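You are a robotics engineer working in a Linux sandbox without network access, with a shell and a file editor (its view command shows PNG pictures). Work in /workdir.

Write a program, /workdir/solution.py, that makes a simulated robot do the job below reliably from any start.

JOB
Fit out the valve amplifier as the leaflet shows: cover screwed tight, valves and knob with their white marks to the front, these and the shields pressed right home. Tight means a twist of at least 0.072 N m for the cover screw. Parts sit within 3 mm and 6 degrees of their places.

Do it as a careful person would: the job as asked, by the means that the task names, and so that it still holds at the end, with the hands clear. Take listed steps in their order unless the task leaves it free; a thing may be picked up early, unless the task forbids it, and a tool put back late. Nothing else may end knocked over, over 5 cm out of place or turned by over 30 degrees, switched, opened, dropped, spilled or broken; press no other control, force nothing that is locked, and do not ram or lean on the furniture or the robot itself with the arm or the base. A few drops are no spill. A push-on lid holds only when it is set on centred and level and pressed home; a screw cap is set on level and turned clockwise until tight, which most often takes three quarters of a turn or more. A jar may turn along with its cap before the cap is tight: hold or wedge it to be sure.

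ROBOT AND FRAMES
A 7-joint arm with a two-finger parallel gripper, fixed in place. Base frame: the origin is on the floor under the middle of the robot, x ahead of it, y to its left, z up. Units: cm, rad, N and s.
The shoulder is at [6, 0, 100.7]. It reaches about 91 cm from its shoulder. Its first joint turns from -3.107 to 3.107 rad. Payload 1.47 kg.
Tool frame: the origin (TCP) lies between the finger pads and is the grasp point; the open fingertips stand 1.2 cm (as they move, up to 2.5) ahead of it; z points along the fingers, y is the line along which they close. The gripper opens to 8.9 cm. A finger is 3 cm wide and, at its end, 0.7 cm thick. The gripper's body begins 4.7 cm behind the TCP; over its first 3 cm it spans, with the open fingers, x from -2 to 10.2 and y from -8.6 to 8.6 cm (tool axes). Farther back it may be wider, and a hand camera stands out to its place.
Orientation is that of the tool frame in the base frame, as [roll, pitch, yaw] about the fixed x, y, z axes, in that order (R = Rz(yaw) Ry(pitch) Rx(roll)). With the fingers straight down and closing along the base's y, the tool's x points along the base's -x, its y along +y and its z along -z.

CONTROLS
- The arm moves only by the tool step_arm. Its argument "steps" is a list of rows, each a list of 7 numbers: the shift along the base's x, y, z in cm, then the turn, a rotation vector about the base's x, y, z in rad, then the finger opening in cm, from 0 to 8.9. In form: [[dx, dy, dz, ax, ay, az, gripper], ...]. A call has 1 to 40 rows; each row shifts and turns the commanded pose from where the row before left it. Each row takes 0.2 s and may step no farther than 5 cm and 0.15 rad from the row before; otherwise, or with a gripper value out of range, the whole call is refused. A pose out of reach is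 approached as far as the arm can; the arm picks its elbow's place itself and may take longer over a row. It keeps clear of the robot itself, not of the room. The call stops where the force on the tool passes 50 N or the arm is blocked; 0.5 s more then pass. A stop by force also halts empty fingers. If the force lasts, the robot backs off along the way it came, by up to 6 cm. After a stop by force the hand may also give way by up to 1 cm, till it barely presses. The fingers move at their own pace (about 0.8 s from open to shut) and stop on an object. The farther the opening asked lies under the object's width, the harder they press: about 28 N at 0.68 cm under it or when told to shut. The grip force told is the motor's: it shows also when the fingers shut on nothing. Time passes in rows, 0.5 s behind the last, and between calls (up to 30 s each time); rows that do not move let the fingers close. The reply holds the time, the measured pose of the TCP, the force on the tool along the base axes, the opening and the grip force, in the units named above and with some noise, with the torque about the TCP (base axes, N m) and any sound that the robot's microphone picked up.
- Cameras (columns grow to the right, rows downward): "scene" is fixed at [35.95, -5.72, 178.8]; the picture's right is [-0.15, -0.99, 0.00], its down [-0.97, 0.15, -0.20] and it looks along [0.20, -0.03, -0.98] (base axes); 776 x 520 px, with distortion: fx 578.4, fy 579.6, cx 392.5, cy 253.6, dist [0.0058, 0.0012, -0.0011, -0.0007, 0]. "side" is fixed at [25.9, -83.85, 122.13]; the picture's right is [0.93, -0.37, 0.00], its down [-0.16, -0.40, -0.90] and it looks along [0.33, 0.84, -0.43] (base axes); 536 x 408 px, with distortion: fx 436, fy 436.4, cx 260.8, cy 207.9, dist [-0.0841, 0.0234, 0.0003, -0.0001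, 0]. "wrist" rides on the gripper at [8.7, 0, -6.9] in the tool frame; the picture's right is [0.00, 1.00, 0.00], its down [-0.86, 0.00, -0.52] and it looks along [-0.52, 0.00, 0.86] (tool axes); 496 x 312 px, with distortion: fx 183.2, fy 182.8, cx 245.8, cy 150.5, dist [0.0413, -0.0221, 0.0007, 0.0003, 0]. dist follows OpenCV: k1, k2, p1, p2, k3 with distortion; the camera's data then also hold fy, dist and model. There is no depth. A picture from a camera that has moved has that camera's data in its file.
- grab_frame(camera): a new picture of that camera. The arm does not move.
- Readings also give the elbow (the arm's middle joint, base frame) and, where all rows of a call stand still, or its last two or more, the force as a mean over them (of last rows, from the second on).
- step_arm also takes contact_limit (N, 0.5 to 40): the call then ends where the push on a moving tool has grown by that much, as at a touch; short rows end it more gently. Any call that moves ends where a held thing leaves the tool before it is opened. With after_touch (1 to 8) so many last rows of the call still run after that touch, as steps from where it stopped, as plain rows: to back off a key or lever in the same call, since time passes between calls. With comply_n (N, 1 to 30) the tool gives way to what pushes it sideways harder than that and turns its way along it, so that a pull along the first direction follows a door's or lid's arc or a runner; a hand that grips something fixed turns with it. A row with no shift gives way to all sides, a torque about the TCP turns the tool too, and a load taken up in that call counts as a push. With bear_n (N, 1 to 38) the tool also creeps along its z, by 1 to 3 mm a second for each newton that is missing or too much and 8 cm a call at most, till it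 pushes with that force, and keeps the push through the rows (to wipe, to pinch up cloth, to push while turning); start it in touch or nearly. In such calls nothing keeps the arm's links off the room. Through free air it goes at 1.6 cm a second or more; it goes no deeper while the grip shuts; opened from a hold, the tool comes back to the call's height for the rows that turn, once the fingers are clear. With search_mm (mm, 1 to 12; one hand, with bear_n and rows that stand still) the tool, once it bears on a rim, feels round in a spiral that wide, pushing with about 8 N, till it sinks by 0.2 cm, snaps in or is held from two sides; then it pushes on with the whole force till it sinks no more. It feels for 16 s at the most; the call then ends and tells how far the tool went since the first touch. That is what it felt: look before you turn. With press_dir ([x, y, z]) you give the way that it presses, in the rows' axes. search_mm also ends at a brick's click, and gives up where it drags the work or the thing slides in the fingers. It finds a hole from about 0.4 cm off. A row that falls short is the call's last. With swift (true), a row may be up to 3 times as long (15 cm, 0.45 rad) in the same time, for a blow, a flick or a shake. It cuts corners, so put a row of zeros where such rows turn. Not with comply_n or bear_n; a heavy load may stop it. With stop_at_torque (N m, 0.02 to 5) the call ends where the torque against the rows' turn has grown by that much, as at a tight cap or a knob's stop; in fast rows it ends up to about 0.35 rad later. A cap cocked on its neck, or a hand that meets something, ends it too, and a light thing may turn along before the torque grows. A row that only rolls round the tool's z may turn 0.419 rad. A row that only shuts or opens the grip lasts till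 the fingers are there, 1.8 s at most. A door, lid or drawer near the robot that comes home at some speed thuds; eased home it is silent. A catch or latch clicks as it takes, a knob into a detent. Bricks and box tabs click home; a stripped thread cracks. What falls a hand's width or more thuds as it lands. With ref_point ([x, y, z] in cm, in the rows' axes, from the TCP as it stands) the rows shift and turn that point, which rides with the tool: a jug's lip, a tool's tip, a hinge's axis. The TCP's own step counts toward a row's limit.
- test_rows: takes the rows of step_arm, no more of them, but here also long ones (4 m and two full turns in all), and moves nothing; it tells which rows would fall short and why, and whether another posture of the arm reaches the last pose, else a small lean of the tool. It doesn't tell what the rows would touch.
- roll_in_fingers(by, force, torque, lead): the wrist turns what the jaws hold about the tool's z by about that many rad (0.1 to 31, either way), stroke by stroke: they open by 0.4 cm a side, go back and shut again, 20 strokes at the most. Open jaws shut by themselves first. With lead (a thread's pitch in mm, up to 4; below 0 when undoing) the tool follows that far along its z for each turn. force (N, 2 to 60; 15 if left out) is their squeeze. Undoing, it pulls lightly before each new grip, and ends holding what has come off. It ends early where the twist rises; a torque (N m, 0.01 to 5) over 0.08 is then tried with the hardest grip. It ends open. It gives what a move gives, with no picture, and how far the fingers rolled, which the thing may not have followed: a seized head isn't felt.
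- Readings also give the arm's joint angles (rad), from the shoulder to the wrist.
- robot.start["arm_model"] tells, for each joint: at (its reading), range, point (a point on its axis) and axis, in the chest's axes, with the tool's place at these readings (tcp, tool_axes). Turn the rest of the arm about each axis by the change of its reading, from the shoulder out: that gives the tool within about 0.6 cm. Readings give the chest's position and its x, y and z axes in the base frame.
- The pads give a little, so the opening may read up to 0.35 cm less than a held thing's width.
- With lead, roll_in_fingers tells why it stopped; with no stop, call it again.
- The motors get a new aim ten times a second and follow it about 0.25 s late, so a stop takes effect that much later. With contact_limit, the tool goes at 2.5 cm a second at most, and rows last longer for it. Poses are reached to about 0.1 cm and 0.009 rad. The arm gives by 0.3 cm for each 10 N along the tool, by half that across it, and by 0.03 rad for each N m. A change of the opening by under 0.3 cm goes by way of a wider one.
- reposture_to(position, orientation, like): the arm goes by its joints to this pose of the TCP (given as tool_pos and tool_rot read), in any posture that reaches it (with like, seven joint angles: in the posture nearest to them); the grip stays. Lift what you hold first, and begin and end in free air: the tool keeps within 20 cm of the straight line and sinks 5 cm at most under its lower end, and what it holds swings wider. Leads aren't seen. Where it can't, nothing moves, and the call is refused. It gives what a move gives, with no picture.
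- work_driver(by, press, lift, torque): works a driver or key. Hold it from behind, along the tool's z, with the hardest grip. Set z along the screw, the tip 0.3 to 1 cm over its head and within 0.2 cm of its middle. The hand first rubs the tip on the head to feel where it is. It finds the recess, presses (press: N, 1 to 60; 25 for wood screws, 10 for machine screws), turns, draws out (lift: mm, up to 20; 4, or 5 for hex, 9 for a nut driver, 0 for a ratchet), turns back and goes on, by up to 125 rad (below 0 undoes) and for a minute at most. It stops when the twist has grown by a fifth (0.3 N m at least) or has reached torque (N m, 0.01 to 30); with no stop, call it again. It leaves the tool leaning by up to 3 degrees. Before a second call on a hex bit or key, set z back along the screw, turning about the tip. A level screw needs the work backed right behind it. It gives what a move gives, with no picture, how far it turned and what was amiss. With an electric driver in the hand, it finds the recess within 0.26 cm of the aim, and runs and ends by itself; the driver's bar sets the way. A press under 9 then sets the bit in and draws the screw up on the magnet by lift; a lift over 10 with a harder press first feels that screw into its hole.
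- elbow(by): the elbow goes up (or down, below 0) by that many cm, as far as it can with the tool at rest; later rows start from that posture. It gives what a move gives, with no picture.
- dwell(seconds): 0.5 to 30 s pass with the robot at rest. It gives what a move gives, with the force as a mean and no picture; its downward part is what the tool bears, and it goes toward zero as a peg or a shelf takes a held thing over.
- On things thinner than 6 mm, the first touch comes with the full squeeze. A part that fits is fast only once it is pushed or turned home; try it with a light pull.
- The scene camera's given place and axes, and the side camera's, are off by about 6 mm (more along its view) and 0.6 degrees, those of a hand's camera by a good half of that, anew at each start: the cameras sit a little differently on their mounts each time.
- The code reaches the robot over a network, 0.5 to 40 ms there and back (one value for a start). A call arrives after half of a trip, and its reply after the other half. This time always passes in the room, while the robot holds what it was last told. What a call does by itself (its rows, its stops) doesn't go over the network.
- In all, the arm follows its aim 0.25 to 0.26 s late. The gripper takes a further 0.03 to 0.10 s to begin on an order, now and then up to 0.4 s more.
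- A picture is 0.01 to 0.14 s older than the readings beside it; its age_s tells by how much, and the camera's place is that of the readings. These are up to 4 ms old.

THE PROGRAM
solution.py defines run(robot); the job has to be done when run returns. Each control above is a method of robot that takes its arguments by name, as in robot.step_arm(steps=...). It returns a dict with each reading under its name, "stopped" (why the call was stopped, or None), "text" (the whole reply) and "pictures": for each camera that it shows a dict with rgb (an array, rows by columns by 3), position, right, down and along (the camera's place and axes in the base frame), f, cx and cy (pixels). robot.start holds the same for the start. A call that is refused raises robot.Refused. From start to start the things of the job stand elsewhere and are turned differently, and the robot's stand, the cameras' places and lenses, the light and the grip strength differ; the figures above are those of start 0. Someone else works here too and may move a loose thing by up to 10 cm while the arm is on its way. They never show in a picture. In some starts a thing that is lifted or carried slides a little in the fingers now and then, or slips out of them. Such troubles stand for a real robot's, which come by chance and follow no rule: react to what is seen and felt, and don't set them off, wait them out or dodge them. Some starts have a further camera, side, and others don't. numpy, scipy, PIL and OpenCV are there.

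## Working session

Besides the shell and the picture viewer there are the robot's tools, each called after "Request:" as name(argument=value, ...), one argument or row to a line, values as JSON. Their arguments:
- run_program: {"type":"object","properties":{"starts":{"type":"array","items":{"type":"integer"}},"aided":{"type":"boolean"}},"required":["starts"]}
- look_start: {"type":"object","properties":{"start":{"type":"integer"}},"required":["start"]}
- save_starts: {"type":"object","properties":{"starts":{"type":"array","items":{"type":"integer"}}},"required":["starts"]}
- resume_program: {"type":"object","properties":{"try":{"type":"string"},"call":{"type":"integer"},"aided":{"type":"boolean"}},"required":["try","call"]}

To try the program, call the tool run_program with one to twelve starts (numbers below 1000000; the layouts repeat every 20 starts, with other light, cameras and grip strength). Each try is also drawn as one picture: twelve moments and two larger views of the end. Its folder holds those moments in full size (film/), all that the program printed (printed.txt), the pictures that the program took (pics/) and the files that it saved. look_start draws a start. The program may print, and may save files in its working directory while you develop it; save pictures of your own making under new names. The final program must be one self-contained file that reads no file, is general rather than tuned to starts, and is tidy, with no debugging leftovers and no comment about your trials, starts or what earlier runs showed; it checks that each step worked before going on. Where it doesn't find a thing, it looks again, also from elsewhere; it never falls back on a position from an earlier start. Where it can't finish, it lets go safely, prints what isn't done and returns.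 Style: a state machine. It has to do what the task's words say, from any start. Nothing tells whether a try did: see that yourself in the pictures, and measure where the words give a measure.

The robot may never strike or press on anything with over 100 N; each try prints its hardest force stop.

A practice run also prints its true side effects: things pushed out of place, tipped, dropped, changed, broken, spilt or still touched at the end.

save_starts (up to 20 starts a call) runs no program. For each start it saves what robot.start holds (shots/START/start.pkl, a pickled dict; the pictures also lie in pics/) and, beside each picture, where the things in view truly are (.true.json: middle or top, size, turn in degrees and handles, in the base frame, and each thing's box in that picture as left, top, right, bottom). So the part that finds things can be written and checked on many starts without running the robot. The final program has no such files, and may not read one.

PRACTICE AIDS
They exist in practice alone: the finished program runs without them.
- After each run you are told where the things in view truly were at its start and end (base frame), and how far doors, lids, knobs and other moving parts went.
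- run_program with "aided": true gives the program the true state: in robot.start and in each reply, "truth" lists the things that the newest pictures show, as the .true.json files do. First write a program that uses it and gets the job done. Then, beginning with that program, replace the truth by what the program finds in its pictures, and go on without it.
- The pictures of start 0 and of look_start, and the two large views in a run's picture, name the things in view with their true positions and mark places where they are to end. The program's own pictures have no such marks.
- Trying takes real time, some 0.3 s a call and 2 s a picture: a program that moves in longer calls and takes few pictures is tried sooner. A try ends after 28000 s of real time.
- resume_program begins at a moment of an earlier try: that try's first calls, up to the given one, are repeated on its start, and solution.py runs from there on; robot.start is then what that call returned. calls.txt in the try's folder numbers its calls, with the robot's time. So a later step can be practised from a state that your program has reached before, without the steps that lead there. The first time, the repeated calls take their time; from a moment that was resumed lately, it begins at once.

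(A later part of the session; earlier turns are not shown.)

```bash
cd /workdir && cat src/d_fit.py
```

```text
class Outline:
    """The edges of a kind that show from an eye point, as short strokes of three points in the kind's own frame."""

    def __init__(self, kind, eye):
        self.eye, self.facing, self.strokes = eye, math.atan2(eye[1], eye[0]), []
        shape = KINDS.get(kind)
        if kind in HOLES:
            self.box(*shape.half, 0.0, shape.height, 1.2)
        elif kind == 'tool':
            self.screwdriver(shape.height)
        elif kind == 'cover':
            self.box(*shape.half, 0.0, shape.height, 1.0)
            for u, side in itertools.product(SLOTS, (-0.15, 0.15)):
                self.line((u + side, -1.5, shape.height), (u + side, 1.5, shape.height), 1.5)
            for u in (-3.9, 3.9):
                self.arc(0.3, shape.height, centre=(u, 0.0))
        elif kind in VALVES:
            side, foot, neck, cap, cap_height = VALVE_LOOKS[kind]
            self.tube(side, PIN + 0.3, PIN + 2.4, foot=False)
            self.arc(foot, PIN, 1.25)
            self.arc(neck, PIN + 2.55, 0.9)
            self.arc(cap, cap_height)
        elif kind == 'shield':
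            self.tube(2.07, 0.0, shape.height, 1.5, foot=False)
            self.rim(2.07, 0.0, eye[2] < 0.0)
            self.rim(2.07, shape.height, eye[2] > shape.height)
            if eye[2] > shape.height:
                self.arc(0.9, shape.height)
        elif kind == 'knob':
            self.tube(shape.radius, 0.0, shape.height)
            self.arc(shape.radius, shape.height, 1.3, back=True)
        elif kind == 'screw' and eye[2] < 1.2 * math.hypot(*eye[:2]) and eye[0] > 0.7 * abs(eye[2]):
            self.tube(0.2, 0.0, 1.5, 0.3, foot=False)
            self.tube(shape.radius, 1.6, 1.9, 0.3, foot=False)
            self.arc(0.2, 0.0, 1.2, count=1)
            self.arc(shape.radius - 0.05, shape.height - 0.05, 1.2, count=3)
        elif kind == 'screw':
            self.arc(shape.radius, shape.height - 0.15)
            self.tube(0.2, 0.8, 1.2, 0.4, foot=False)
        elif kind == 'post':
            self.arc(0.55, 0.0)
            self.arc(0.25, 0.0)
        elif kind == 'chassis':
            for name, u, v, w in LANDMARKS:
                self.strokes += [stroke + (u, v, DECK + w) for stroke in Outline(name, eye - (u, v, DECK + w)).strokes]
        else:
            self.socket(kind)

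    def screwdriver(self, top):
        """The white cross on its top, the rims of its body and the body's two outer edges."""
        for turn in (rot_z(quarter * math.pi / 2) for quarter in range(4)):
            for side in (-0.12, 0.12):
                self.line(turn @ (0.18, side, top), turn @ (0.5, side, top), 0.16)
            self.line(turn @ (0.53, -0.08, top), turn @ (0.53, 0.08, top), 0.16)
            facing = self.eye @ turn[:, 0] > 2.1
            self.line(*(turn @ (2.08, end, TOOL_SKIRT if facing else top - 0.3) for end in (-1.5, 1.5)), 0.5)
            if facing != (self.eye @ turn[:, 1] > 2.1):
                self.line(turn @ (2.0, 2.0, TOOL_SKIRT + 0.5), turn @ (2.0, 2.0, top - 1.0), 2.0)

    def socket(self, kind):
        """The pin holes of a socket, or the dots round the knob's shaft, with the white dot in front."""
        if kind == 'dial':
            dots = [(1.85, angle, 0.13) for angle in range(-120, 151, 30)] + [(1.85, 180, 0.25)]
        elif kind == 'small socket':
            dots = [(0.963, angle, 0.22) for angle in (180, 90, -90, 30, -30)] + [(2.4, 180, 0.25)]
        else:
            dots = [(0.8, 44, 0.25), (0.8, -44, 0.25), (0.826, 134, 0.25), (0.826, -134, 0.25), (2.4, 180, 0.25)]
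            self.arc(1.6, 0.0)
        for distance, angle, radius in dots:
            self.arc(radius, 0.0, centre=(rot_z(math.radians(angle)) @ [distance, 0, 0])[:2])

    def add(self, points):
        self.strokes += list(points.reshape(-1, 3, 3))

    def line(self, a, b, step):
        count = 3 * max(1, round(math.dist(a, b) / step))
        self.add(np.asarray(a, float) + np.outer((np.arange(count) + 0.5) / count, np.subtract(b, a)))

    def rim(self, radius, z, whole):
        self.arc(radius, z, math.pi if whole else math.acos(min(radius / math.hypot(*self.eye[:2]), 1.0)))

    def arc(self, radius, z, span=math.pi, centre=(0.0, 0.0), back=False, count=None):
        count = 3 * (count or max(6 if span > 3 else 4, round(2 * span * radius / 0.6)))
        angles = self.facing + math.pi * back + span * (2 * (np.arange(count) + 0.5) / count - 1)
        self.add(np.stack([centre[0] + radius * np.cos(angles), centre[1] + radius * np.sin(angles), np.full(count, z)], 1))

    def tube(self, radius, low, high, step=0.6, foot=True):
        edge = math.acos(min(radius / math.hypot(*self.eye[:2]), 1.0))
        for angle in (self.facing - edge, self.facing + edge):
            self.line(rot_z(angle) @ [radius, 0, low], rot_z(angle) @ [radius, 0, high], step)
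        if foot:
            self.arc(radius, low, edge)

    def box(self, half_u, half_v, low, high, step):
        corners = np.array([(-half_u, -half_v), (half_u, -half_v), (half_u, half_v), (-half_u, half_v)])
        for a, b in zip(corners, np.roll(corners, -1, 0)):
            self.line((*a, high), (*b, high), step)
            if (self.eye[:2] - (a + b) / 2) @ unit(a + b) > 1.0:
                self.line((*a, low), (*b, low), step)


# Landmarks on the bare chassis: look, u, v, height over the deck.
LANDMARKS = (('socket', -0.2, 0.0, 0.04), ('socket', -0.4, 11.8, 0.04), ('socket', -0.4, -11.8, 0.04),
             ('small socket', -6.0, 6.8, 0.04), ('small socket', -6.0, -6.8, 0.04), ('dial', -6.6, 0.0, 0.01),
             ('post', 6.6, 3.9, POST), ('post', 6.6, -3.9, POST))


def level_freedoms(shift, turn=0.0):
    """How far a standing thing may be from where it is expected: rows of a shift and a turn."""
    return np.array([[shift, 0, 0, 0, 0, 0], [0, shift, 0, 0, 0, 0], [0, 0, 0, 0, 0, turn]])[:3 if turn else 2]


def fit_outline(picture, kind, foot, axes, freedoms, hidden=None):
    """Move a thing within its freedoms until its edges lie on the picture's: foot, axes and a score from 0 to 1."""
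    amounts, score = np.zeros(len(freedoms)), 0.0

    def placed(amount):
        twist = amount @ freedoms
        return foot + twist[:3], Rotation.from_rotvec(twist[3:]).as_matrix() @ axes

    for pixel_step in (1.2, 0.5, 0.2, 0.08):
        at, turned = placed(amounts)
        own = np.array(Outline(kind, (picture.place - at) @ turned).strokes)
        clear = picture.shows(at + own @ turned.T).all(1)
        if hidden is not None:
            clear &= ~hidden(at + own[:, 1] @ turned.T)
        if clear.sum() < max(6, 0.3 * len(own)):
            return foot, axes, 0.0
        own = own[clear]
        pixels = picture.project(at + own @ turned.T)
        along = unit(pixels[:, 2] - pixels[:, 0])
        moves = np.array([picture.project(a + own @ t.T) - pixels for a, t in map(placed, amounts + 0.1 * np.eye(len(amounts)))]) * 10
        steps = pixel_step / np.maximum(np.abs(moves).max((1, 2, 3)), 1.0)
        counts = np.minimum(np.ceil(1 / steps), 14) if pixel_step > 1 else np.full(len(steps), 3)
        steps = 1 / counts if pixel_step > 1 else steps
        grid = np.array(list(itertools.product(*(np.arange(-n, n + 1) * step for n, step in zip(counts, steps)))))
        trials = (pixels + np.tensordot(grid, moves, 1)).reshape(len(grid), -1, 2).astype(np.float32)
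        slope_x, slope_y = (cv2.remap(image, trials, None, cv2.INTER_LINEAR).reshape(len(grid), -1, 3, 3).mean(2)
                            for image in picture.slopes)
        contrast = np.linalg.norm(slope_x * along[:, 1:] - slope_y * along[:, :1], axis=2)
        scores = (contrast / (contrast + 0.05)).mean(1)
        best = np.argmax(scores - 0.02 * ((amounts + grid) ** 2).sum(1))
        amounts, score = amounts + grid[best], float(scores[best])
    return *placed(amounts), score


def fit_thing(picture, thing, shift, turn=0.0, hidden=None):
    """A standing thing as the picture has it."""
    foot, axes, score = fit_outline(picture, thing.kind, thing.foot, thing.axes(), level_freedoms(shift, turn), hidden)
    return replace(thing, foot=foot, yaw=math.atan2(-axes[0, 1], axes[1, 1]), score=score)


def find_mark(picture, kind, foot, axes):
    """Direction of the white mark in the part's own frame, and how clearly it stands out."""
    step = math.radians(1.5)
    eye = (picture.place - foot) @ axes
    angles = math.atan2(eye[1], eye[0]) + np.arange(-120, 120) * step
    if kind == 'knob':
        rings, width, span = [(r, KINDS[kind].height) for r in np.linspace(0.65, 1.2, 6)], 16, 120
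    else:
        rings, width, span = [(VALVE_LOOKS[kind][0] + 0.01, z) for z in np.linspace(PIN + 0.6, PIN + 2.1, 8)], 10, 38
    own = np.array([np.stack([r * np.cos(angles), r * np.sin(angles), np.full(len(angles), z)], 1) for r, z in rings])
    points = foot + own @ axes.T
    # On a driver valve's cream base, light and shade outdo the mark; there it is told by being less warm.
    whiteness = np.log(picture.rgb.astype(np.float32) + 12.0) @ np.float32([-(kind == 'driver'), 0.0, 1.0])
    rows = picture.sample(cv2.GaussianBlur(whiteness, (0, 0), 0.5), points)
    flanks = np.roll(rows, width, 1), np.roll(rows, -width, 1)
    ridge = np.median(np.where(picture.shows(points), rows - np.maximum(*flanks), 0.0), axis=0)
    best = 120 - span + int(np.argmax(ridge[120 - span:120 + span + 1]))
    around = np.arange(best - width, best + width + 1)
    profile = rows.mean(0).take(around, mode='wrap')
    profile -= np.linspace(profile[0], profile[-1], len(profile))
    weights = np.maximum(profile - 0.4 * profile.max(), 0) + 1e-9
    return wrap(angles[0] + step * (weights @ around) / weights.sum()), float(ridge[best]) * (abs(best - 120) < span - 1 or span == 120)


def find_line(picture, foot, axes, reach):
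    """The white line on a knob, near the knob's own x: its direction, the knob's foot as it tells, and the match."""
    step, margin = 0.02, round(reach / 0.02)
    along, across = np.meshgrid(np.arange(-10 - margin, 59 + margin) * step, np.arange(-22 - margin, 23 + margin) * step)
    bar = ((along > 0.25) & (np.abs(across) < 0.13)).astype(np.float32)
    template = cv2.GaussianBlur(bar, (0, 0), 0.07 / step)[margin:-margin, margin:-margin]
    own, grey = np.stack([along, across, np.full(bar.shape, KINDS['knob'].height)], -1), picture.rgb.astype(np.float32).mean(2)
    matches = []
    for angle in np.radians(np.arange(-20, 20.1, 0.5)):
        turned = axes @ rot_z(angle)
        scores = cv2.matchTemplate(picture.sample(grey, foot + own @ turned.T), template, cv2.TM_CCOEFF_NORMED)
        _, score, _, at = cv2.minMaxLoc(scores)
        matches.append((angle, foot + turned[:, :2] @ (np.array(at) - margin) * step, score))
    return max(matches, key=lambda found: found[2])


def fit_screwdriver(picture, foot, axes):
    """The held screwdriver, whose x is toward the camera: foot, axes and the match.

    The white cross on its top gives the place of that end, and the lower edge of its blue body gives the tilt.
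    Where that edge is out of sight, it is taken to have turned about the pads."""
    height, step = KINDS['tool'].height, 0.03
    top, red = foot + axes[:, 2] * height, np.log(picture.rgb[..., 0].astype(np.float32) + 12.0)
    plane = np.stack(np.meshgrid(*[np.arange(-70, 71) * step] * 2), -1)
    cross = ((np.abs(plane).max(2) < 0.53) & (np.abs(plane).min(2) < 0.12)).astype(np.float32)
    template, matches = cv2.GaussianBlur(cross, (0, 0), 1.3)[45:-45, 45:-45], []
    for centre in top + np.outer(np.arange(-1.2, 1.21, 0.1), unit(top - picture.place)):
        scores = cv2.matchTemplate(picture.sample(red, centre + plane @ axes[:, :2].T), template, cv2.TM_CCOEFF_NORMED)
        _, score, _, (column, row) = cv2.minMaxLoc(scores)
        matches.append((score, *(centre + axes[:, 0] * (peak(scores, row, column)[0] - 45) * step)))
    scores, centres = np.array(matches)[:, 0], np.array(matches)[:, 1:]
    top, expected = np.average(centres, 0, np.maximum(scores - scores.max() + 0.02, 0)), top
    if (picture.place - top) @ axes[:, 0] < 2.7:
        axes = Rotation.from_rotvec(axes[:, 1] * ((top - expected) @ axes[:, 0]) / 4.1).as_matrix() @ axes
        return top - axes[:, 2] * height, axes, float(scores.max())
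    rgb = cv2.GaussianBlur(picture.rgb.astype(np.float32), (0, 0), 0.7)
    blue = (rgb[..., 2] - rgb[..., 0]) / (rgb[..., 2] + rgb[..., 0] + 20)
    tilted = Rotation.from_rotvec(np.outer(np.arange(0.2, -0.2, -0.002), axes[:, 1])).as_matrix() @ axes
    skirt = np.array([(2.08, y, TOOL_SKIRT - height) for y in (-1.2, -0.9, -0.6, 0.6, 0.9, 1.2)])
    profile = picture.sample(np.clip(blue - np.median(blue), 0.0, 0.3), top + np.einsum('nij,kj->nki', tilted, skirt)).mean(1)
    drop = profile[:-16] - profile[16:]
    axes = tilted[8 + round(np.average(np.arange(len(drop)), weights=np.maximum(drop - 0.7 * drop.max(), 0) + 1e-9))]
    return top - axes[:, 2] * height, axes, float(scores.max()) * (drop.max() > 0.05)


def calibrate(pictures, chassis, mount):
    """Correct the hand camera's mount and the chassis' pose together, from the landmarks in several views."""
    own = np.array([(u, v, DECK + w) for _, u, v, w in LANDMARKS])

    def landmarks(x):
        return x[6:9] + own @ rot_z(x[9]).T

    def misses(x):
        for picture in pictures:
            picture.remount(x[:6])
        predicted = [picture.project(landmarks(x), float) for picture in pictures]
        pixels = np.ravel([predicted[view][index] - pixel for view, index, pixel in seen])
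        return np.r_[pixels / (1 + (pixels / 0.5) ** 2) ** 0.25, 1.2 * x[:3], 100.0 * x[3:6], 1.5 * (x[8] - BENCH_Z)]

    x = np.r_[mount, chassis.foot, chassis.yaw]
    for shift in (0.3, 0.15):
        seen = []
        for view, picture in enumerate(pictures):
            picture.remount(x[:6])
            whole = fit_thing(picture, Thing('chassis', x[6:9], x[9]), 3 * shift, 0.1 * shift)
            for index, (name, *_) in enumerate(LANDMARKS):
                found = fit_thing(picture, Thing(name, whole.point(*own[index]), whole.yaw), shift)
                if found.score > 0.45:
                    seen.append((view, index, picture.project(found.foot, float)))
        if len(seen) < 4 * len(pictures):
            raise Trouble('too few landmarks of the chassis are in view')
        result = least_squares(misses, x)
        x = result.x
    return x[:6], Thing('chassis', x[6:9], wrap(x[9]), 1.0), float(np.median(np.abs(result.fun)))


def find_chassis(picture, centre, half):
    """The match whose sockets and posts fit best, or None."""
    fits = [fit_thing(picture, guess, 0.8, 0.07) for guess in search(picture, 'chassis', centre, half, 5)]
    best = max(fits, key=lambda thing: thing.score, default=None)
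    return best if best is not None and best.score > 0.48 else None


def distinct(things):
    """The best-scoring things, less those that overlap a better one."""
    kept = []
    for thing in sorted(things, key=lambda t: -t.score):
        if all(math.dist(thing.foot, other.foot) > 0.8 * KINDS[thing.kind].width for other in kept):
            kept.append(thing)
    return kept
```

```bash
cd /workdir && cat src/e_arm.py
```

```text
# ------------------------------------------------------------------------------------------------ arm and eyes

CHASSIS_FIT = 0.62      # with most of its landmarks hidden, the chassis fits nearly this well in wrong places
BODY_EDGE = 0.69        # slope of the hand camera's line of sight past the gripper's body


class Arm:
    """The robot's controls in terms of hand poses."""

    def __init__(self, robot):
        self.robot, self.opening = robot, min(robot.start['finger_gap'], 8.9)
        self.snapped = False        # whether the part in work has been heard to snap home
        self.note(robot.start)

    def note(self, reply):
        self.reply, self.gap, self.joints = reply, reply['finger_gap'], np.array(reply['joint angles'])
        self.position = np.array(reply['tool_pos'], float)
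        self.axes = Rotation.from_euler('xyz', reply['tool_rot']).as_matrix()
        heard = reply.get('text', '').partition('heard')[2].partition('\n')[0]
        if 'snap' in heard or 'pop' in heard:
            self.snapped = heard.rfind('snap') > heard.rfind('pop')

    @property
    def pose(self):
        return np.r_[self.position, math.atan2(self.axes[0, 1], -self.axes[1, 1]), math.atan2(self.axes[2, 0], -self.axes[2, 2])]

    @property
    def load(self):
        """The force that pushes the hand up."""
        return self.reply.get('mean force', self.reply['force'])[2]

    def at(self, point):
        """Where a point of the tool frame is."""
        return self.position + self.axes @ point

    def step(self, rows, **options):
        """Run rows of shifts and turns; tells whether they all ran."""
        for first in range(0, len(rows), 40):
            steps = [[*map(float, row), float(self.opening)] for row in rows[first:first + 40]]
            self.note(self.robot.step_arm(steps=steps, **options))
            if self.reply['stopped'] or 'out of reach' in self.reply['text']:
                return False
        return True

    def nudge(self, shift, turn=(0.0, 0.0, 0.0)):
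        """Shift the hand a little, and rest while the force is read."""
        self.step([np.r_[shift, turn], np.zeros(6), np.zeros(6)])

    def give_way(self, shift, point=None):
        """Nudge the hand, and let it yield to a push from the side; and to a torque about a point of the tool frame."""
        force, turn = np.array(self.reply.get('mean force', self.reply['force'])), np.zeros(3)
        if point is not None:
            lever = self.axes @ point
            turn = np.clip(0.05 * (self.reply['moment'] - np.cross(lever / 100, force)), -0.012, 0.012)
            shift = shift - np.cross(turn, lever)
        self.nudge(shift + np.clip(0.02 * force, -0.08, 0.08) * [1, 1, 0], turn)

    def rows_through(self, poses):
        turns = Rotation.from_matrix([self.axes, *tool_axes(poses[:, 3], poses[:, 4])])
        return np.c_[np.diff(np.vstack([self.position, poses[:, :3]]), axis=0), (turns[1:] * turns[:-1].inv()).as_rotvec()]

    def follow(self, poses):
        """Go through the poses of a planned path and come to rest."""
        if not self.step(np.r_[self.rows_through(poses), np.zeros((1, 6))]):
            raise Trouble(f"the arm was stopped on its way: {self.reply['stopped'] or 'out of reach'}")

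    def line(self, pose, pace=0.5, touch=None):
        """Go straight to a pose, by pace for each row; tells whether it got there without a touch."""
        whole = self.rows_through(pose[None])[0]
        count = math.ceil(max(np.linalg.norm(whole[:3]) / pace, np.linalg.norm(whole[3:]) / 0.06, 1))
        return self.step([whole / count] * count, **({'contact_limit': touch} if touch else {}))

    def align(self, pose, point, tolerance=0.05):
        """Nudge the hand until a point of the tool frame lies where it would at this pose.

        The joints move in small jumps, so the tolerance is eased from try to try."""
        axes = tool_axes(*pose[3:])
        for attempt in range(12):
            miss = pose[:3] + axes @ point - self.at(point)
            turn = Rotation.from_matrix(axes @ self.axes.T).as_rotvec()
            turn *= np.linalg.norm(turn) > 0.007 + 0.001 * attempt
            if np.linalg.norm(miss * [1, 1, 0.4]) < tolerance + 0.004 * attempt and not turn.any():
                return
            row = (0.6 if attempt else 0.9) * np.r_[miss - np.cross(turn, self.axes @ point), turn]
            self.step([row / max(np.linalg.norm(row[:3]), np.linalg.norm(row[3:]) / 0.06, 1.0)])

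    def fingers(self, opening):
        self.opening = float(np.clip(opening, 0.0, 8.9))
        self.step(np.zeros((1, 6)))

    def bear(self, force, rows=8, slide=(0.0, 0.0)):
        """Press straight down with a force, sliding sideways at first."""
        steps = np.zeros((rows, 6))
        steps[:3, :2] = np.divide(slide, 3)
        self.step(steps, bear_n=force, press_dir=DOWN.tolist())

    def feel_round(self):
        """Bear on a rim and spiral until what is held sinks in."""
        self.step(np.zeros((4, 6)), bear_n=5.0, search_mm=5.0, press_dir=DOWN.tolist())

    def run_screwdriver(self):
        """Press on the screwdriver, which then runs, for some seconds; tells whether the twist has reached its mark.

        The hand creeps round with the bit, as the stop by torque needs a turn to measure against."""
        self.step([[0, 0, 0, 0, 0, -0.004]] * 25, bear_n=8.0, press_dir=DOWN.tolist(), stop_at_torque=SCREW_TWIST)
        return 'torque grew' in (self.reply['stopped'] or '') or abs(self.reply['moment'][2]) > 1.5 * SCREW_TWIST

    def reposture(self, joints):
        """Take the posture nearest to these joint angles, with the tool where it is."""
        self.note(self.robot.reposture_to(position=self.position.tolist(), like=joints.tolist(),
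                                          orientation=Rotation.from_matrix(self.axes).as_euler('xyz').tolist()))


class Eyes:
    """Takes pictures and finds the things of the job in them."""

    def __init__(self, robot, arm, world):
        self.robot, self.arm, self.world = robot, arm, world
        self.mount = np.zeros(6)
        self.corrections = {}       # for each fixed camera, its true place and axes

    def hand(self):
        spheres = hand_spheres(self.arm.gap)
        picture = Picture(self.robot.grab_frame(camera='wrist')['pictures']['wrist'], self.arm.at(CAMERA_IN_TOOL), self.mount)
        self.mask(picture, spheres[spheres[:, 2] > -6.0])
        picture.free[round(picture.centre[1] + BODY_EDGE * picture.focal[1]):] = 0
        return picture

    def mask(self, picture, spheres):
        """Leave out of a picture what these spheres of the tool frame hide."""
        picture.mask_out(self.arm.position + spheres[:, :3] @ self.arm.axes.T, spheres[:, 3] + 0.25)

    def fixed(self, camera):
        links = [np.array(self.arm.reply['elbow']), self.arm.at([0.0, 0.0, -30.0]), self.arm.position]
        centres = np.concatenate([np.linspace(a, b, 10) for a, b in zip(links, links[1:])])
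        data = self.robot.grab_frame(camera=camera)['pictures'][camera]
        picture = Picture(data, data['position'])
        picture.mask_out(centres, np.full(len(centres), 6.0))
        if camera in self.corrections:
            picture.place, picture.axes = self.corrections[camera]
        return picture

    def correct(self, camera, picture):
        """Shift a fixed camera so that it shows the chassis where the hand's camera has measured it."""
        true = self.world.chassis
        seen = find_chassis(picture, true.foot, 5.0)
        if seen is not None:
            freedoms = np.r_[level_freedoms(0.3, 0.02), [np.r_[3.0 * unit(true.foot - picture.place), 0, 0, 0]]]
            foot, axes, _ = fit_outline(picture, 'chassis', seen.foot, rot_z(seen.yaw), freedoms)
            turn = rot_z(true.yaw) @ axes.T
            self.corrections[camera] = picture.place, picture.axes = true.foot + turn @ (picture.place - foot), turn @ picture.axes

    def fit_chassis(self, picture, guess):
        """The chassis by those of its landmarks that its parts do not hide."""
        prisms = np.array([thing.prism() for thing in [guess, *(self.world.at_home(place, guess) for place in self.world.fitted)]])

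        def hidden(points):
            sight = picture.place - points
            rays = points[:, None] + np.arange(0.2, 13.0, 0.8)[:, None] * (sight / sight[:, 2:])[:, None]
            return ((prism_gaps(rays, prisms) < 0) & (rays[..., 2, None] < prisms[:, 6])).any((1, 2))
        return fit_thing(picture, guess, 0.8, 0.07, hidden)

    def refind_chassis(self, picture):
        """The chassis near where it was, or None."""
        former = self.world.chassis
        guesses = [former] + [guess for guess in search(picture, 'chassis', former.foot, 14.0, 4)
                              if abs(wrap(guess.yaw - former.yaw)) < 1.0]
        best = max((self.fit_chassis(picture, guess) for guess in guesses), key=lambda thing: thing.score)
        return best if best.score > CHASSIS_FIT else None

    def take_stock(self, picture, centre, half, kinds=('stand', 'other stand', 'rack', 'cover', 'shield', 'block', 'knob')):
        """Find the loose things round centre and bring the world up to date; returns what was found.

        A thing that is not where one was known must show better than one that is."""
        world, centre, fresh = self.world, np.r_[centre[:2], self.world.bench], []
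        for kind in filter(world.wanted, kinds):
            found, known = [], world.of_kind(kind)
            upright = kind in TOOL_COLOURS and (kind, 0) not in world.emptied
            for guess in search_stand(picture, kind, centre, half) if upright else search(picture, kind, centre, half, 5):
                if guess.score > 0.25 and world.is_free(guess, fresh):
                    former = min(known, key=lambda other: math.dist(other.foot, guess.foot), default=None)
                    moved = math.inf if former is None else math.dist(former.foot, guess.foot)
                    thing = self.verify(picture, guess, former)
                    if thing.score > (0.5 if moved < 3.0 else 0.56 if world.lacks(kind) else 0.62 if moved < 13.0 else 1.0):
                        found.append(thing)
            found = distinct(found)[:world.wanted(kind)]
            world.merge(kind, found, picture)
            fresh += found
        return fresh

    def verify(self, picture, guess, former):
        """Fit a match by its edges, and check it by what only the real thing has."""
        thing = fit_thing(picture, guess, 0.8, 0.1 * (KINDS[guess.kind].half[0] > 0))
        if thing.kind == 'rack':
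            valves = [fit_thing(picture, valve, 0.3).score for valve in self.world.contents(thing)]
            thing.score = 0.5 * thing.score + 0.5 * np.mean([score for score in valves if score] or [thing.score])
        elif thing.kind == 'shield':
            thing.score = 0.5 * (thing.score + guess.score)
        elif thing.kind == 'knob':
            mark, clarity = find_mark(picture, 'knob', thing.foot, np.eye(3))
            thing.yaw, thing.score = mark, thing.score * (clarity > 0.25)
        elif thing.kind in HOLES and former is not None and abs(wrap(thing.yaw - former.yaw)) > math.pi / 2:
            thing.yaw = wrap(thing.yaw + math.pi)
        return thing

    def part(self, picture, thing, shift):
        """Measure a part where it stands, and tell whether its mark shows; None if it is not there."""
        found = fit_thing(picture, thing, shift, {'cover': 0.1, 'tool': 0.3}.get(thing.kind, 0.0))
        if found.score < (0.36 if thing.kind == 'shield' else 0.5):     # a shield mirrors the bench
            return None, False
        mark = self.mark(picture, thing.kind, found.foot, np.eye(3))
        if mark is not None:
            found.yaw = mark
        return found, mark is not None or thing.kind not in MARKED

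    @staticmethod
    def mark(picture, kind, foot, axes):
        """Direction of a part's white mark in these axes; None if it has none or it does not show."""
        if kind not in MARKED:
            return None
        mark, clarity = find_mark(picture, kind, foot, axes)
        if clarity < (0.055 if kind == 'driver' else 0.25):
            return None
        return mark + (find_line(picture, foot, axes @ rot_z(mark), 0.3)[0] if kind == 'knob' else 0.0)

    def held(self, picture, hold):
        """How the part sits in the fingers as the picture has it; None if it does not show."""
        arm, kind, turn = self.arm, hold.kind, 0.0
        foot, axes, across = arm.at(hold.foot), arm.axes @ hold.axes(), arm.axes[:, 1]
        along = np.cross(across, axes[:, 2])
        if kind == 'screw':
            return None
        if kind == 'tool':
            foot, axes, score = fit_screwdriver(picture, foot, axes @ rot_z(-hold.spin))
            score -= 0.3
        elif kind == 'knob':
            # Only its line shows against the dark fingers; a shift of that is taken as a slide along the knob's axis.
            turn, apparent, score = find_line(picture, foot, axes, 0.9)
            sight = foot + axes[:, 2] * KINDS['knob'].height - picture.place
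            foot = foot - axes[:, 2] * ((apparent - foot) @ along) * (sight @ axes[:, 2]) / (sight @ along)
            score -= 0.4
        else:
            freedoms = np.array([np.r_[0.6 * along, 0, 0, 0], np.r_[0.8 * axes[:, 2], 0, 0, 0],
                                 0.1 * np.r_[np.cross(across, foot - arm.position), across]])
            # The cover's slots also match when they are a few off; the tall parts may have slid far down.
            starts = np.outer(np.arange(-3, 4), along) if kind == 'cover' else np.outer((0.0, -1.3, -2.6), axes[:, 2])
            fits = [fit_outline(picture, kind, foot + start, axes, freedoms) for start in starts]
            foot, axes, score = max(fits, key=lambda fit: fit[2] - 0.01 * math.dist(fit[0], foot))
            if kind in VALVES:
                centred = fit_outline(picture, kind, foot, axes, np.c_[[0.2 * across, 0.15 * along], np.zeros((2, 3))])[0]
                turn = self.mark(picture, kind, centred, axes) or 0.0
        upright = arm.axes.T @ axes[:, 2]
        seen = Hold(kind, arm.axes.T @ (foot - arm.position), math.atan2(upright[0], -upright[2]), hold.spin + turn)
        return seen if score > 0.4 else None
```

```bash
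cd /workdir && sed -n 1,300p src/f_job.py
```

```text
# ---------------------------------------------------------------------------------------------------- the job

# Spots that the hand's camera searches: how far beyond the chassis and how far to its left.
SWEEP_SPOTS = ((10, 28), (10, -28), (-6, 30), (-6, -30), (22, -8), (22, 12), (10, 48), (10, -48))
KNOB_TOLERANCE = math.radians(3.5)


class Odds:
    """How likely a hole is at each level offset from its site. Tries that miss it narrow that down."""
    SPOTS = np.stack(np.meshgrid(*[np.arange(-55, 56) * 0.02] * 2), -1)

    def __init__(self, yaw, spread, catch, middle=(0.0, 0.0)):
        """The spread is along the pads and across them; a try that is within catch of the hole finds it."""
        self.catch = catch
        self.odds = (4.0 + (((self.SPOTS - middle) @ rot_z(yaw)[:2, :2] / spread) ** 2).sum(2)) ** -3

    def best(self):
        return self.SPOTS.reshape(-1, 2)[np.argmax(cv2.GaussianBlur(self.odds, (0, 0), 0.5 * self.catch / 0.02))]

    def missed(self, spot, by=0.0, by_less_than=math.inf):
        away = np.linalg.norm(self.SPOTS - spot, axis=2)
        self.odds[(away < max(by, self.catch)) | (away > by_less_than)] *= 0.15


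class State(Enum):
    SURVEY = auto()
    CALIBRATE = auto()
    SWEEP = auto()
    NEXT = auto()
    LOCATE = auto()
    APPROACH = auto()
    GRASP = auto()
    CARRY = auto()
    SET_DOWN = auto()
    FEEL_IN = auto()
    DRIVE = auto()
    PRESS_IN = auto()
    RELEASE = auto()
    PRESS_TOP = auto()
    CHECK = auto()
    TURN_KNOB = auto()
    PUT_BACK = auto()
    RECOVER = auto()
    GIVE_UP = auto()
    FINISH = auto()
    DONE = auto()


class Job:
    """The state machine. Each state is a method that does its step, checks it and names the next state."""
    TRIES = 8

    def __init__(self, robot):
        self.robot, self.world, self.arm = robot, World(), Arm(robot)
        self.kin = Kinematics(robot.start)
        self.planner, self.eyes = Planner(self.kin, self.world), Eyes(robot, self.arm, self.world)
        self.steps, self.undone = list(STEPS), []
        self.surveys, self.troubles, self.calibrated = 0, 0, False
        self.scene = None       # the newest picture of the fixed camera
        self.picture = None     # the newest picture of the part over its place
        self.part = None        # the part in work, as it last stood
        self.astray = False     # whether it stands badly at its place and is to be taken again
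        self.hold = None        # how it is to sit, or sits, in the fingers
        self.holding = False
        self.bias = None        # a hold as the camera showed it, and as it was
        self.yaw = 0.0          # the part's yaw at its place

    @property
    def action(self):
        return self.steps[0][0]

    @property
    def place(self):
        return self.steps[0][1]

    @property
    def site(self):
        return self.part.foot if self.action == 'put back' else self.world.site(self.place)

    def run(self, state=State.SURVEY):
        while state is not State.DONE:
            self.planner.whim = 0.7 * self.troubles
            try:
                state = getattr(self, state.name.lower())()
            except (Trouble, self.robot.Refused) as trouble:
                print(f'{state.name.lower()}: {trouble}')
                self.troubles += 1
                last_resort = {State.GIVE_UP: State.FINISH, State.FINISH: State.DONE}
                state = last_resort.get(state, State.RECOVER if self.troubles < self.TRIES else State.GIVE_UP)
        if self.undone:
            print('Not done: ' + ', '.join(f'{action} the {place.name}' for action, place in self.undone))
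        else:
            print('The amplifier is fitted out.')

    # ------------------------------------------------------------------------------------------------ moves

    def go(self, pose):
        """Go to a pose by a path that keeps clear."""
        spheres = hand_spheres(max(self.arm.gap, self.arm.opening))
        if self.holding:
            spheres = np.r_[spheres, self.hold.spheres()]
        path = self.planner.route(self.arm.pose, self.arm.joints[6], pose, spheres, self.hold.kind if self.holding else None)
        if path is None:
            raise Trouble('there is no clear way')
        self.arm.follow(path)
        if self.holding:
            self.check_grip()

    def go_to_see(self, spot, height, side=None, slant=0.4):
        """Bring the hand's camera over a spot; tells whether that could be done."""
        try:
            self.go(self.planner.view(spot, self.arm.pose, height, side, slant))
        except Trouble:
            return False
        return True

    def rise_to(self, z):
        """Go straight up till the TCP is at least that high."""
        self.arm.line(shifted(self.arm.pose, UP * max(z - self.arm.position[2], 0.3)), pace=1.5)

    def park(self):
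        """Draw the arm back to where it hides least of the work from the fixed camera."""
        data, here = self.robot.start['pictures']['scene'], self.kin.polar(self.arm.pose, self.arm.joints[6])
        eye, along = np.array(data['position']), np.array(data['along'])
        middle = eye + along * (BENCH_Z - eye[2]) / along[2] if self.world.chassis is None else self.world.chassis.foot
        azimuth = self.kin.azimuth(middle)
        sights = unit(middle + np.outer(np.arange(-40, 41, 10), rot_z(azimuth)[:, 1]) - eye)

        def in_the_way(polar):
            wrist = self.kin.from_polar(polar)[:3] + UP * 25.0
            return np.maximum(16.0 - np.linalg.norm(np.cross(wrist - eye, sights), axis=1), 0).sum() + abs(polar[0] - here[0])

        parks = sorted((np.array([azimuth + side, 30.0, BENCH_Z + 31.0, np.clip(here[3], -1.7, 1.7), 0.0])
                        for side in (-0.9, 0.0, 0.9)), key=in_the_way)
        park = parks[self.surveys % len(parks)]
        if self.calibrated:
            self.go(self.kin.from_polar(park))
        else:
            self.arm.follow(self.planner.between([here, park]))
        self.raise_elbow()

    def raise_elbow(self):
        """In free air, bring an elbow that has drifted aside back to where the planner takes it to be."""
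        joints = self.kin.solve(self.arm.pose[None])[0][0]
        if 0.15 < np.abs(joints - self.arm.joints)[3:].max() < 1.5 and abs(joints[6]) < MAX_ROLL + 0.2:
            self.arm.reposture(joints)

    def check_grip(self):
        if abs(self.arm.gap - KINDS[self.hold.kind].width + 0.1) > 0.35:
            self.holding = False
            raise Trouble(f'the {self.hold.kind} is not in the fingers')

    def foot_height(self):
        """Height of the held part's foot over its site."""
        return self.arm.at(self.hold.foot)[2] - self.site[2]

    def foot_offset(self):
        """How far the held part's foot is off its site, along x and y."""
        return (self.arm.at(self.hold.foot) - self.site)[:2]

    def over(self, height, offset=(0.0, 0.0), twist=0.0):
        """The hand pose that has the held part's foot that high over its site."""
        return self.hold.pose(self.site + np.r_[offset, height], self.yaw + twist)

    def poise(self, offset):
        """Bring the held part down its site's axis, to just over where it meets; tells whether it touched nothing."""
        arm, place = self.arm, self.place
        high = place.clear > place.meet + 0.5 and self.foot_height() > place.clear - 1.0
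        if self.foot_height() < place.meet + 0.2:
            arm.line(shifted(arm.pose, UP * (place.meet + 0.4 - self.foot_height())), pace=0.3, touch=12.0)
        for gate in [place.clear + 0.5] * bool(high) + [place.meet + 0.4]:
            if not arm.line(self.over(gate, offset), pace=0.4, touch=3.0):
                return False
            arm.align(self.over(gate, offset), self.hold.foot, 0.06)
        return True

    def lower(self, offset=(0.0, 0.0)):
        """Lower the held part until it touches."""
        if self.poise(offset):
            self.arm.line(self.over(self.place.home - 0.6, offset), pace=0.12, touch=3.0)

    def push(self, offset, limits):
        """Press in small steps until the part snaps home or resists, then ease off. The limits hold outside and inside.

        Till it touches, the part is kept on its aim; from then on the hand goes where the seat leads it."""
        arm, place, touched = self.arm, self.place, False
        for _ in range(60):
            depth = place.meet - self.foot_height()
            if arm.snapped or self.foot_height() < place.home - 0.5 or arm.load > np.interp(depth, (0.1, 0.5), limits):
                break
            touched = touched or arm.load > 1.5 or depth > 0.3
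            down = DOWN * (0.12 if arm.load < 4.0 else 0.08)
            if touched:
                arm.give_way(down, self.hold.foot if self.holding else None)
            else:
                arm.nudge(down + 0.6 * np.r_[offset - self.foot_offset(), 0.0])
        arm.nudge(UP * GIVE * max(arm.load - 1.0, 0.0))

    def run_down(self, weight):
        """Load the screwdriver and let it run while it sinks; tells whether the screw has got tight."""
        arm, spot, stalls, sunk = self.arm, self.foot_offset(), 0, math.inf
        for _ in range(8):
            if arm.load - weight < 4.5:
                arm.nudge(np.r_[0.7 * (spot - self.foot_offset()), -0.08])      # under load the arm creeps sideways
        while sunk > 0.08 or stalls == 1:
            before = self.foot_height()
            stalls = stalls + 1 if arm.run_screwdriver() else 0
            self.check_grip()
            sunk = before - self.foot_height()
            if stalls > 1 or (stalls and self.foot_height() < self.place.home + 0.15):
                return True
        return False

    def look_holding(self):
        """Measure how the part sits in the fingers; returns the picture, less what the part hides."""
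        picture = self.eyes.hand()
        seen = self.eyes.held(picture, self.hold)
        if seen is not None:
            seen = seen.moved(*self.bias)
            if seen.kind != 'tool' or math.dist(seen.foot, self.hold.foot) > 0.25:      # its far tip is measured roughly
                self.hold = seen
        self.eyes.mask(picture, self.hold.spheres())
        return picture

    def follow_chassis(self, seen, doubt):
        """Take over a new measure of the chassis if it differs by more than its doubt; tells whether it did."""
        place = self.place
        moved = math.dist(seen.point(place.u, place.v, DECK), self.world.site(place)) > doubt
        if moved or abs(wrap(seen.yaw - self.world.chassis.yaw)) > 0.1 * doubt:
            self.world.chassis = seen
        return seen is self.world.chassis

    def step_done(self):
        self.steps.pop(0)
        self.troubles = 0
        return State.NEXT

    def take_again(self, part, reason):
        """The part stands badly at its place, and counts as a loose one again."""
        self.world.fitted.remove(self.place)
        self.world.loose.append(part)
        self.part, self.astray = part, True
        raise Trouble(reason)

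    # ----------------------------------------------------------------------------------------------- states

    def survey(self):
        """Find the chassis and the loose things with the fixed camera."""
        self.park()
        self.surveys += 1
        self.scene = self.eyes.fixed('scene')
        if self.calibrated:
            chassis = self.eyes.refind_chassis(self.scene)
            if chassis is not None:
                self.follow_chassis(chassis, 1.0)
        else:
            chassis = find_chassis(self.scene, self.scene.on_level(self.scene.centre, self.world.bench), 55.0)
            if chassis is None:
                raise Trouble('the chassis is not in sight')
            self.world.chassis = chassis
        self.eyes.take_stock(self.scene, self.world.chassis.foot, 55.0)
        return State.SWEEP if self.calibrated else State.CALIBRATE

    def calibrate(self):
        """Measure the chassis and the hand camera's mount from three views, then correct the fixed camera."""
        sign, pictures = math.copysign(1.0, -self.arm.joints[6]), []
        for yaw, tilt in ((1.7 * sign, -0.1), (0.0, 0.35), (-1.7 * sign, 0.2)):
            target = self.world.chassis.point(-1.5, 0.0, DECK)
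            self.go(self.planner.view(target, self.arm.pose, 21.0, yaws=[yaw], tilts=[tilt]))
            pictures.append(self.eyes.hand())
        chassis = find_chassis(pictures[1], self.world.chassis.foot, 14.0)
        if chassis is None:
            raise Trouble('the chassis is not where it was seen')
        self.eyes.mount, self.world.chassis, miss = calibrate(pictures, chassis, self.eyes.mount)
        if miss > 0.4:
            raise Trouble('the views of the chassis do not agree')
        self.calibrated = True
        self.eyes.correct('scene', self.scene)
        self.eyes.take_stock(self.scene, self.world.chassis.foot, 55.0)
        return State.SWEEP

    def sweep(self):
        """Search round the chassis with the hand's camera for what is still missing."""
        world = self.world
        needed = {HOLDER.get(place.kind, place.kind) for _, place in self.steps}
        outward = rot_z(self.kin.azimuth(world.chassis.foot))
        small = [thing.foot for thing in world.loose if thing.kind in ('cover', 'shield', 'block', 'knob')]
        middle = np.mean(small or [world.chassis.foot], axis=0)
        spots = [world.chassis.foot + outward @ (*spot, 0.0) for spot in SWEEP_SPOTS]
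        for spot in sorted(spots, key=lambda spot: math.dist(spot, middle)):
            if not any(map(world.lacks, needed)):
                break
            self.rise_to(world.bench + 29.0)
            if self.go_to_see(spot, 42.0):
                self.eyes.take_stock(self.eyes.hand(), spot, 24.0)
        return State.NEXT

    def next(self):
```

```bash
cd /workdir && sed -n 301,600p src/f_job.py
```

```text
        if not self.steps:
            return State.FINISH
        if self.holding:
            return State.PUT_BACK if self.action == 'put back' else State.CARRY
        if self.action == 'put back':
            self.undone.append(self.steps[0])
            return self.step_done()
        if self.place in self.world.fitted:
            return State.CHECK
        return State.APPROACH if self.astray else State.LOCATE

    def locate(self):
        """Look at where a part of the kind should stand, from several sides if need be, and choose the part and its hold."""
        kind = self.place.kind
        height, slant = (22.0, 0.7) if kind in VALVES else (42.0, 0.4) if kind == 'tool' else (27.0, 0.4)
        self.arm.opening = 8.9
        self.raise_elbow()
        for aim in sorted(self.world.of_kind(kind), key=lambda thing: math.dist(thing.foot, self.arm.position)):
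            front = aim.yaw if kind in VALVES else self.kin.azimuth(aim.foot) + math.pi
            for side in (front if kind in (*VALVES, 'tool') else None, front + 0.8, front - 0.8, front + 1.7, front - 1.7):
                if not self.go_to_see(aim.foot, height, side, slant):
                    continue
                picture = self.eyes.hand()
                fresh = self.eyes.take_stock(picture, aim.foot, 17.0)
                offers = [thing for holder in fresh for thing in [holder, *self.world.contents(holder)] if thing.kind == kind]
                if kind == 'tool' and not offers:       # from close by it may hide its stand
                    offers = [aim]
                seen = [self.eyes.part(picture, offer, 0.9 if kind == 'tool' else 0.35) for offer in offers]
                parts = [part for part, whole in seen if whole]
                options = [(*self.planner.choose_hold(part, self.place), part) for part in parts]
                if options:
                    _, self.hold, self.part = min(options, key=lambda option: option[0])
                    if self.hold is None:
                        raise Trouble(f'the hand has no room at the {kind}')
                    return State.APPROACH
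        self.world.doubt(HOLDER.get(kind, kind))
        raise Trouble(f'no {kind} is found')

    def approach(self):
        """Hover at the part and measure it from close by."""
        self.arm.opening = self.planner.opening_for(self.part.kind)
        self.go(self.planner.hover(self.hold.pose(self.part.foot, self.part.yaw), self.part))
        seen, _ = self.eyes.part(self.eyes.hand(), self.part, 0.6)
        if seen is None or math.dist(seen.foot, self.part.foot) > 0.5 or abs(wrap(seen.yaw - self.part.yaw)) > 0.3:
            raise Trouble(f'the {self.part.kind} no longer stands as it did')
        self.part = seen
        return State.GRASP

    def grasp(self):
        """Go in, shut the fingers and draw the part out."""
        arm, part = self.arm, self.part
        grasp = self.hold.pose(part.foot, part.yaw)
        arm.line(self.planner.hover(grasp, part))
        if not arm.line(grasp, touch=4.0):
            raise Trouble(f'the hand touched something on its way to the {part.kind}')
        arm.align(grasp, np.array([0.0, 0.0, 1.5]), 0.08)
        arm.fingers(KINDS[part.kind].width - 1.0)
        self.check_grip()
        self.hold = replace(self.hold, foot=arm.axes.T @ (part.foot - arm.position) * [1, 0, 1])
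        seen = self.eyes.held(self.eyes.hand(), self.hold)
        if seen is not None and abs((seen.top() - self.hold.top()) @ tool_axes(0.0, self.hold.lean)[0]) > 0.8:
            raise Trouble(f'the {part.kind} has been moved')
        # Little of the knob or the screwdriver shows in the fingers, so only changes from this view will count.
        self.bias = (seen if seen and part.kind in ('knob', 'tool') else self.hold, self.hold)
        pull_out = self.place.clear + 1.0 - self.foot_height() if self.astray else self.world.pull_out(part)
        self.holding, self.astray, arm.snapped = True, False, False
        self.world.take(part)
        if not arm.line(shifted(grasp, UP * pull_out), pace=0.6, touch=20.0):
            raise Trouble(f'the {part.kind} does not come free')
        self.check_grip()
        return State.NEXT

    def carry(self):
        """Bring the part over its place, and look at how it sits in the fingers and where the chassis is."""
        self.yaw, _ = self.planner.choose_yaw(self.hold, self.place)
        for _ in range(3):
            self.go(self.over(self.place.clear + 2.0))
            former = self.hold
            self.picture = self.look_holding()
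            chassis = self.eyes.fit_chassis(self.picture, self.world.chassis)
            moved = chassis.score > CHASSIS_FIT and self.follow_chassis(chassis, 0.45)
            if not moved and math.dist(former.foot, self.hold.foot) < 0.4 and abs(former.spin - self.hold.spin) < 0.07:
                break
        return {'cover': State.SET_DOWN, 'screw': State.FEEL_IN, 'tool': State.DRIVE}.get(self.place.kind, State.PRESS_IN)

    def set_down(self):
        """Lower the cover to the deck, and centre it on its posts from just above."""
        self.lower()
        rest = self.foot_height()
        if abs(rest) > 0.4:
            raise Trouble('the cover does not come down on the deck')
        self.arm.align(self.over(rest + 0.1), self.hold.foot, 0.025)
        self.check_grip()
        return State.RELEASE

    def feel_in(self):
        """Peck with the screw until it is in the cover's hole, then slide it over the post until it drops in."""
        arm, place = self.arm, self.place
        cover = fit_thing(self.picture, self.world.at_home(PLACES[0]), 0.6, 0.1)
        hole = self.world.hole_offset(cover, place) * (cover.score > 0.5)       # the fingers may hide the cover
        spread = (0.16, 0.11)       # the screw leans most easily along the pads
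        in_cover = Odds(arm.pose[3], spread, 0.13, hole * max(1 - 0.06 / max(np.linalg.norm(hole), 1e-6), 0))
        in_post = Odds(arm.pose[3], spread, 0.08)
        arm.line(self.over(place.clear + 0.5, in_cover.best()), touch=3.0)
        for _ in range(20):
            if self.foot_height() > POST + 0.1:
                arm.align(self.over(place.meet + 0.25, in_cover.best()), self.hold.foot, 0.05)
                arm.line(self.over(place.home - 0.2, in_cover.best()), pace=0.1, touch=2.5)
            else:
                arm.bear(2.5, rows=7, slide=in_post.best() - self.foot_offset())
            if self.foot_height() < POST - 0.15:
                break
            (in_cover if self.foot_height() > POST + 0.1 else in_post).missed(self.foot_offset())
        if self.foot_height() > place.home + 0.15:
            arm.bear(3.0, rows=10)
        self.check_grip()
        if not -0.25 < self.foot_height() - place.home < 0.4 or np.linalg.norm(self.foot_offset()) > 0.4:
            raise Trouble(f'the {place.name} does not drop into its post')
        return State.RELEASE

    def drive(self):
        """Feel for the screw's recess with the bit, and run the screw down until the twist has reached its mark."""
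        arm, place = self.arm, self.place
        arm.nudge(np.zeros(3))
        odds, weight = Odds(arm.pose[3], (0.25, 0.14), 0.17), arm.load
        for _ in range(10):
            self.lower(odds.best())
            spot, on_head = self.foot_offset(), self.foot_height() > place.home + 0.15
            tight = self.run_down(weight)
            arm.line(shifted(arm.pose, UP * (place.clear + 0.6 - self.foot_height())), pace=0.3)
            if tight:
                return self.step_done()
            odds.missed(spot, *((0.0, 0.65) if on_head else (0.4,)))
            self.look_holding()
        raise Trouble(f'the {place.name} does not get tight')

    def press_in(self):
        """Set the part on its socket or shaft and press until it snaps home, or at least stands well in."""
        odds, yaw, keyed = Odds(self.arm.pose[3], (0.12, 0.08), 0.15), self.yaw, self.place.kind in VALVES
        for twist in (0.0, 0.09, -0.09, 0.0, 0.0, 0.0, 0.16, -0.16):
            self.yaw = yaw + twist * keyed
            spot = odds.best() if self.yaw == yaw else np.zeros(2)
            self.poise(spot)
            self.push(spot, (9.0, 16.0) if keyed else (7.0, 11.0))
            self.check_grip()
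            if self.yaw == yaw:
                odds.missed(self.foot_offset())
            if not self.arm.snapped:
                self.look_holding()
            if self.arm.snapped or self.foot_height() < self.place.meet - 0.6:
                return State.RELEASE
        raise Trouble(f'the {self.place.name} does not go in')

    def let_go(self, part):
        self.arm.fingers(self.planner.opening_for(part.kind))
        self.holding = False
        self.rise_to(part.foot[2] + KINDS[part.kind].height + 5.0)

    def release(self):
        self.world.fitted.append(self.place)
        self.let_go(self.world.at_home(self.place))
        return State.CHECK if self.arm.snapped or self.place.kind in ('cover', 'screw') else State.PRESS_TOP

    def press_top(self):
        """Press on a part that is in but not home with the shut fingertips."""
        grip, self.hold = self.hold, self.planner.choose_press(self.hold, self.place, self.yaw)
        self.arm.fingers(0.0)
        self.arm.line(self.over(self.place.meet + 0.8))
        self.lower()
        self.push(np.zeros(2), (14.0, 28.0))
        part = Thing(grip.kind, self.site + UP * self.foot_height(), self.yaw)
        self.rise_to(self.arm.position[2] + 4.0)
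        self.hold = grip
        if not self.arm.snapped:
            self.take_again(part, f'the {self.place.name} does not snap home')
        return State.CHECK

    def check(self):
        """Look at the part in its place. A valve or shield that has snapped in is home, and can only face the right way."""
        place, home = self.place, self.world.at_home(self.place)
        if place.kind in VALVES or place.kind == 'shield':
            return self.step_done()
        seen, whole = self.eyes.part(self.eyes.hand(), home, 0.5)
        if not whole:
            self.go(self.planner.view(home.foot, self.arm.pose, 20.0, side=self.troubles * 2.0))
            seen, whole = self.eyes.part(self.eyes.hand(), home, 0.5)
        if not whole:
            raise Trouble(f'the {place.name} does not show at its place')
        if place.kind == 'cover' and max(np.linalg.norm(self.world.hole_offset(seen, head)) for head in HEADS) > 0.22:
            self.take_again(replace(seen, yaw=self.yaw + wrap(seen.yaw - home.yaw)), 'the cover is off its posts')
        if place.kind == 'knob' and abs(wrap(seen.yaw - home.yaw)) > KNOB_TOLERANCE:
            self.part = replace(home, yaw=seen.yaw)
            return State.TURN_KNOB
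        return self.step_done()

    def turn_knob(self):
        """Take the knob again and turn its mark to the front."""
        arm, knob = self.arm, self.part
        error = wrap(knob.yaw - self.yaw)
        arm.opening = self.planner.opening_for('knob')
        self.go(self.over(self.place.clear + 2.0))
        if arm.line(self.over(self.place.home + 0.15), touch=4.0):
            arm.align(self.over(self.place.home + 0.15), self.hold.foot, 0.06)
            arm.fingers(KINDS['knob'].width - 1.0)
            arm.line(self.over(self.place.home + 0.15, twist=-error))
        self.let_go(knob)
        self.troubles += 1
        return State.CHECK if self.troubles < self.TRIES else State.GIVE_UP

    def put_back(self):
        """Stand the held part where it came from; if that is a holder, look first whether it has been moved."""
        arm, world, place = self.arm, self.world, self.place
        self.yaw = self.part.yaw
        if self.part.hole is not None and self.troubles % 4 < 3:
            kind, number = self.part.hole
            former, = world.of_kind(kind)
            short = self.hold.hidden_ahead(15.0) + 3.0 * (self.troubles % 4)
            self.go(self.over(15.0, -short * rot_z(self.yaw - self.hold.spin)[:2, 0]))
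            found = self.eyes.take_stock(self.look_holding(), former.foot, 14.0, [kind])
            if not found:
                raise Trouble(f'the {kind} is not in sight')
            foot = found[0].point(*HOLES[kind][number][1:])
            if math.dist(foot, self.part.foot) > 0.5:
                self.part = replace(self.part, foot=foot, yaw=self.part.yaw + wrap(found[0].yaw - former.yaw))
                self.yaw = self.part.yaw
        self.go(self.over(place.clear + 1.5))
        odds = Odds(arm.pose[3], (0.4, 0.25), 0.45)
        for _ in range(5):
            self.lower(odds.best())
            odds.missed(self.foot_offset())
            if self.part.hole is not None and self.foot_height() > 0.6:
                arm.feel_round()
            self.check_grip()
            if abs(self.foot_height()) < 0.6:
                self.let_go(self.part)
                world.restore(self.part)
                return self.step_done()
        raise Trouble(f'the {place.name} does not go back')

    def recover(self):
        """Get clear, look at the chassis or the whole bench anew, and take up the step again."""
        arm = self.arm
        if self.holding:
            self.check_grip()
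            free = not arm.snapped and arm.line(shifted(arm.pose, UP * max(self.place.clear + 2.0 - self.foot_height(), 0.3)),
                                                pace=0.3, touch=20.0)
            if not free and self.action == 'fit' and np.linalg.norm(self.foot_offset()) < 0.6:
                return State.RELEASE
            self.rise_to(arm.position[2] + self.world.bench + 18.0 - arm.at(self.hold.foot)[2])
            chassis = self.eyes.refind_chassis(self.look_holding())
            if chassis is not None:
                self.follow_chassis(chassis, 0.45)
            return State.NEXT
        arm.fingers(max(arm.opening, arm.gap + 1.4))
        if self.part is not None and math.dist(arm.position[:2], self.part.foot[:2]) < 4.0:
            arm.line(max(arm.pose, self.planner.hover(arm.pose, self.part), key=lambda pose: pose[2]))
        self.rise_to(self.world.bench + 20.0)
        return State.NEXT if self.calibrated and self.troubles % 2 else State.SURVEY

    def give_up(self):
        """Leave the rest undone. What is held goes back where it stood or, failing that, is set down where it is."""
        self.undone += [step for step in self.steps if step not in self.undone]
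        if self.holding and self.action != 'put back':
            self.steps, self.troubles = [('put back', way_back(self.place.name, self.hold.kind))], 0
            return State.RECOVER
        if self.holding:
            self.arm.line(shifted(self.arm.pose, UP * (self.world.bench - 0.5 - self.arm.at(self.hold.foot)[2])), touch=3.0)
            self.arm.fingers(self.planner.opening_for(self.hold.kind))
            self.holding = False
        return State.FINISH

    def finish(self):
        """Leave the hand open and clear of the work."""
        self.rise_to(self.world.bench + 26.0)
        self.surveys = 0
        self.park()
        return State.DONE


def run(robot):
    Job(robot).run()
```

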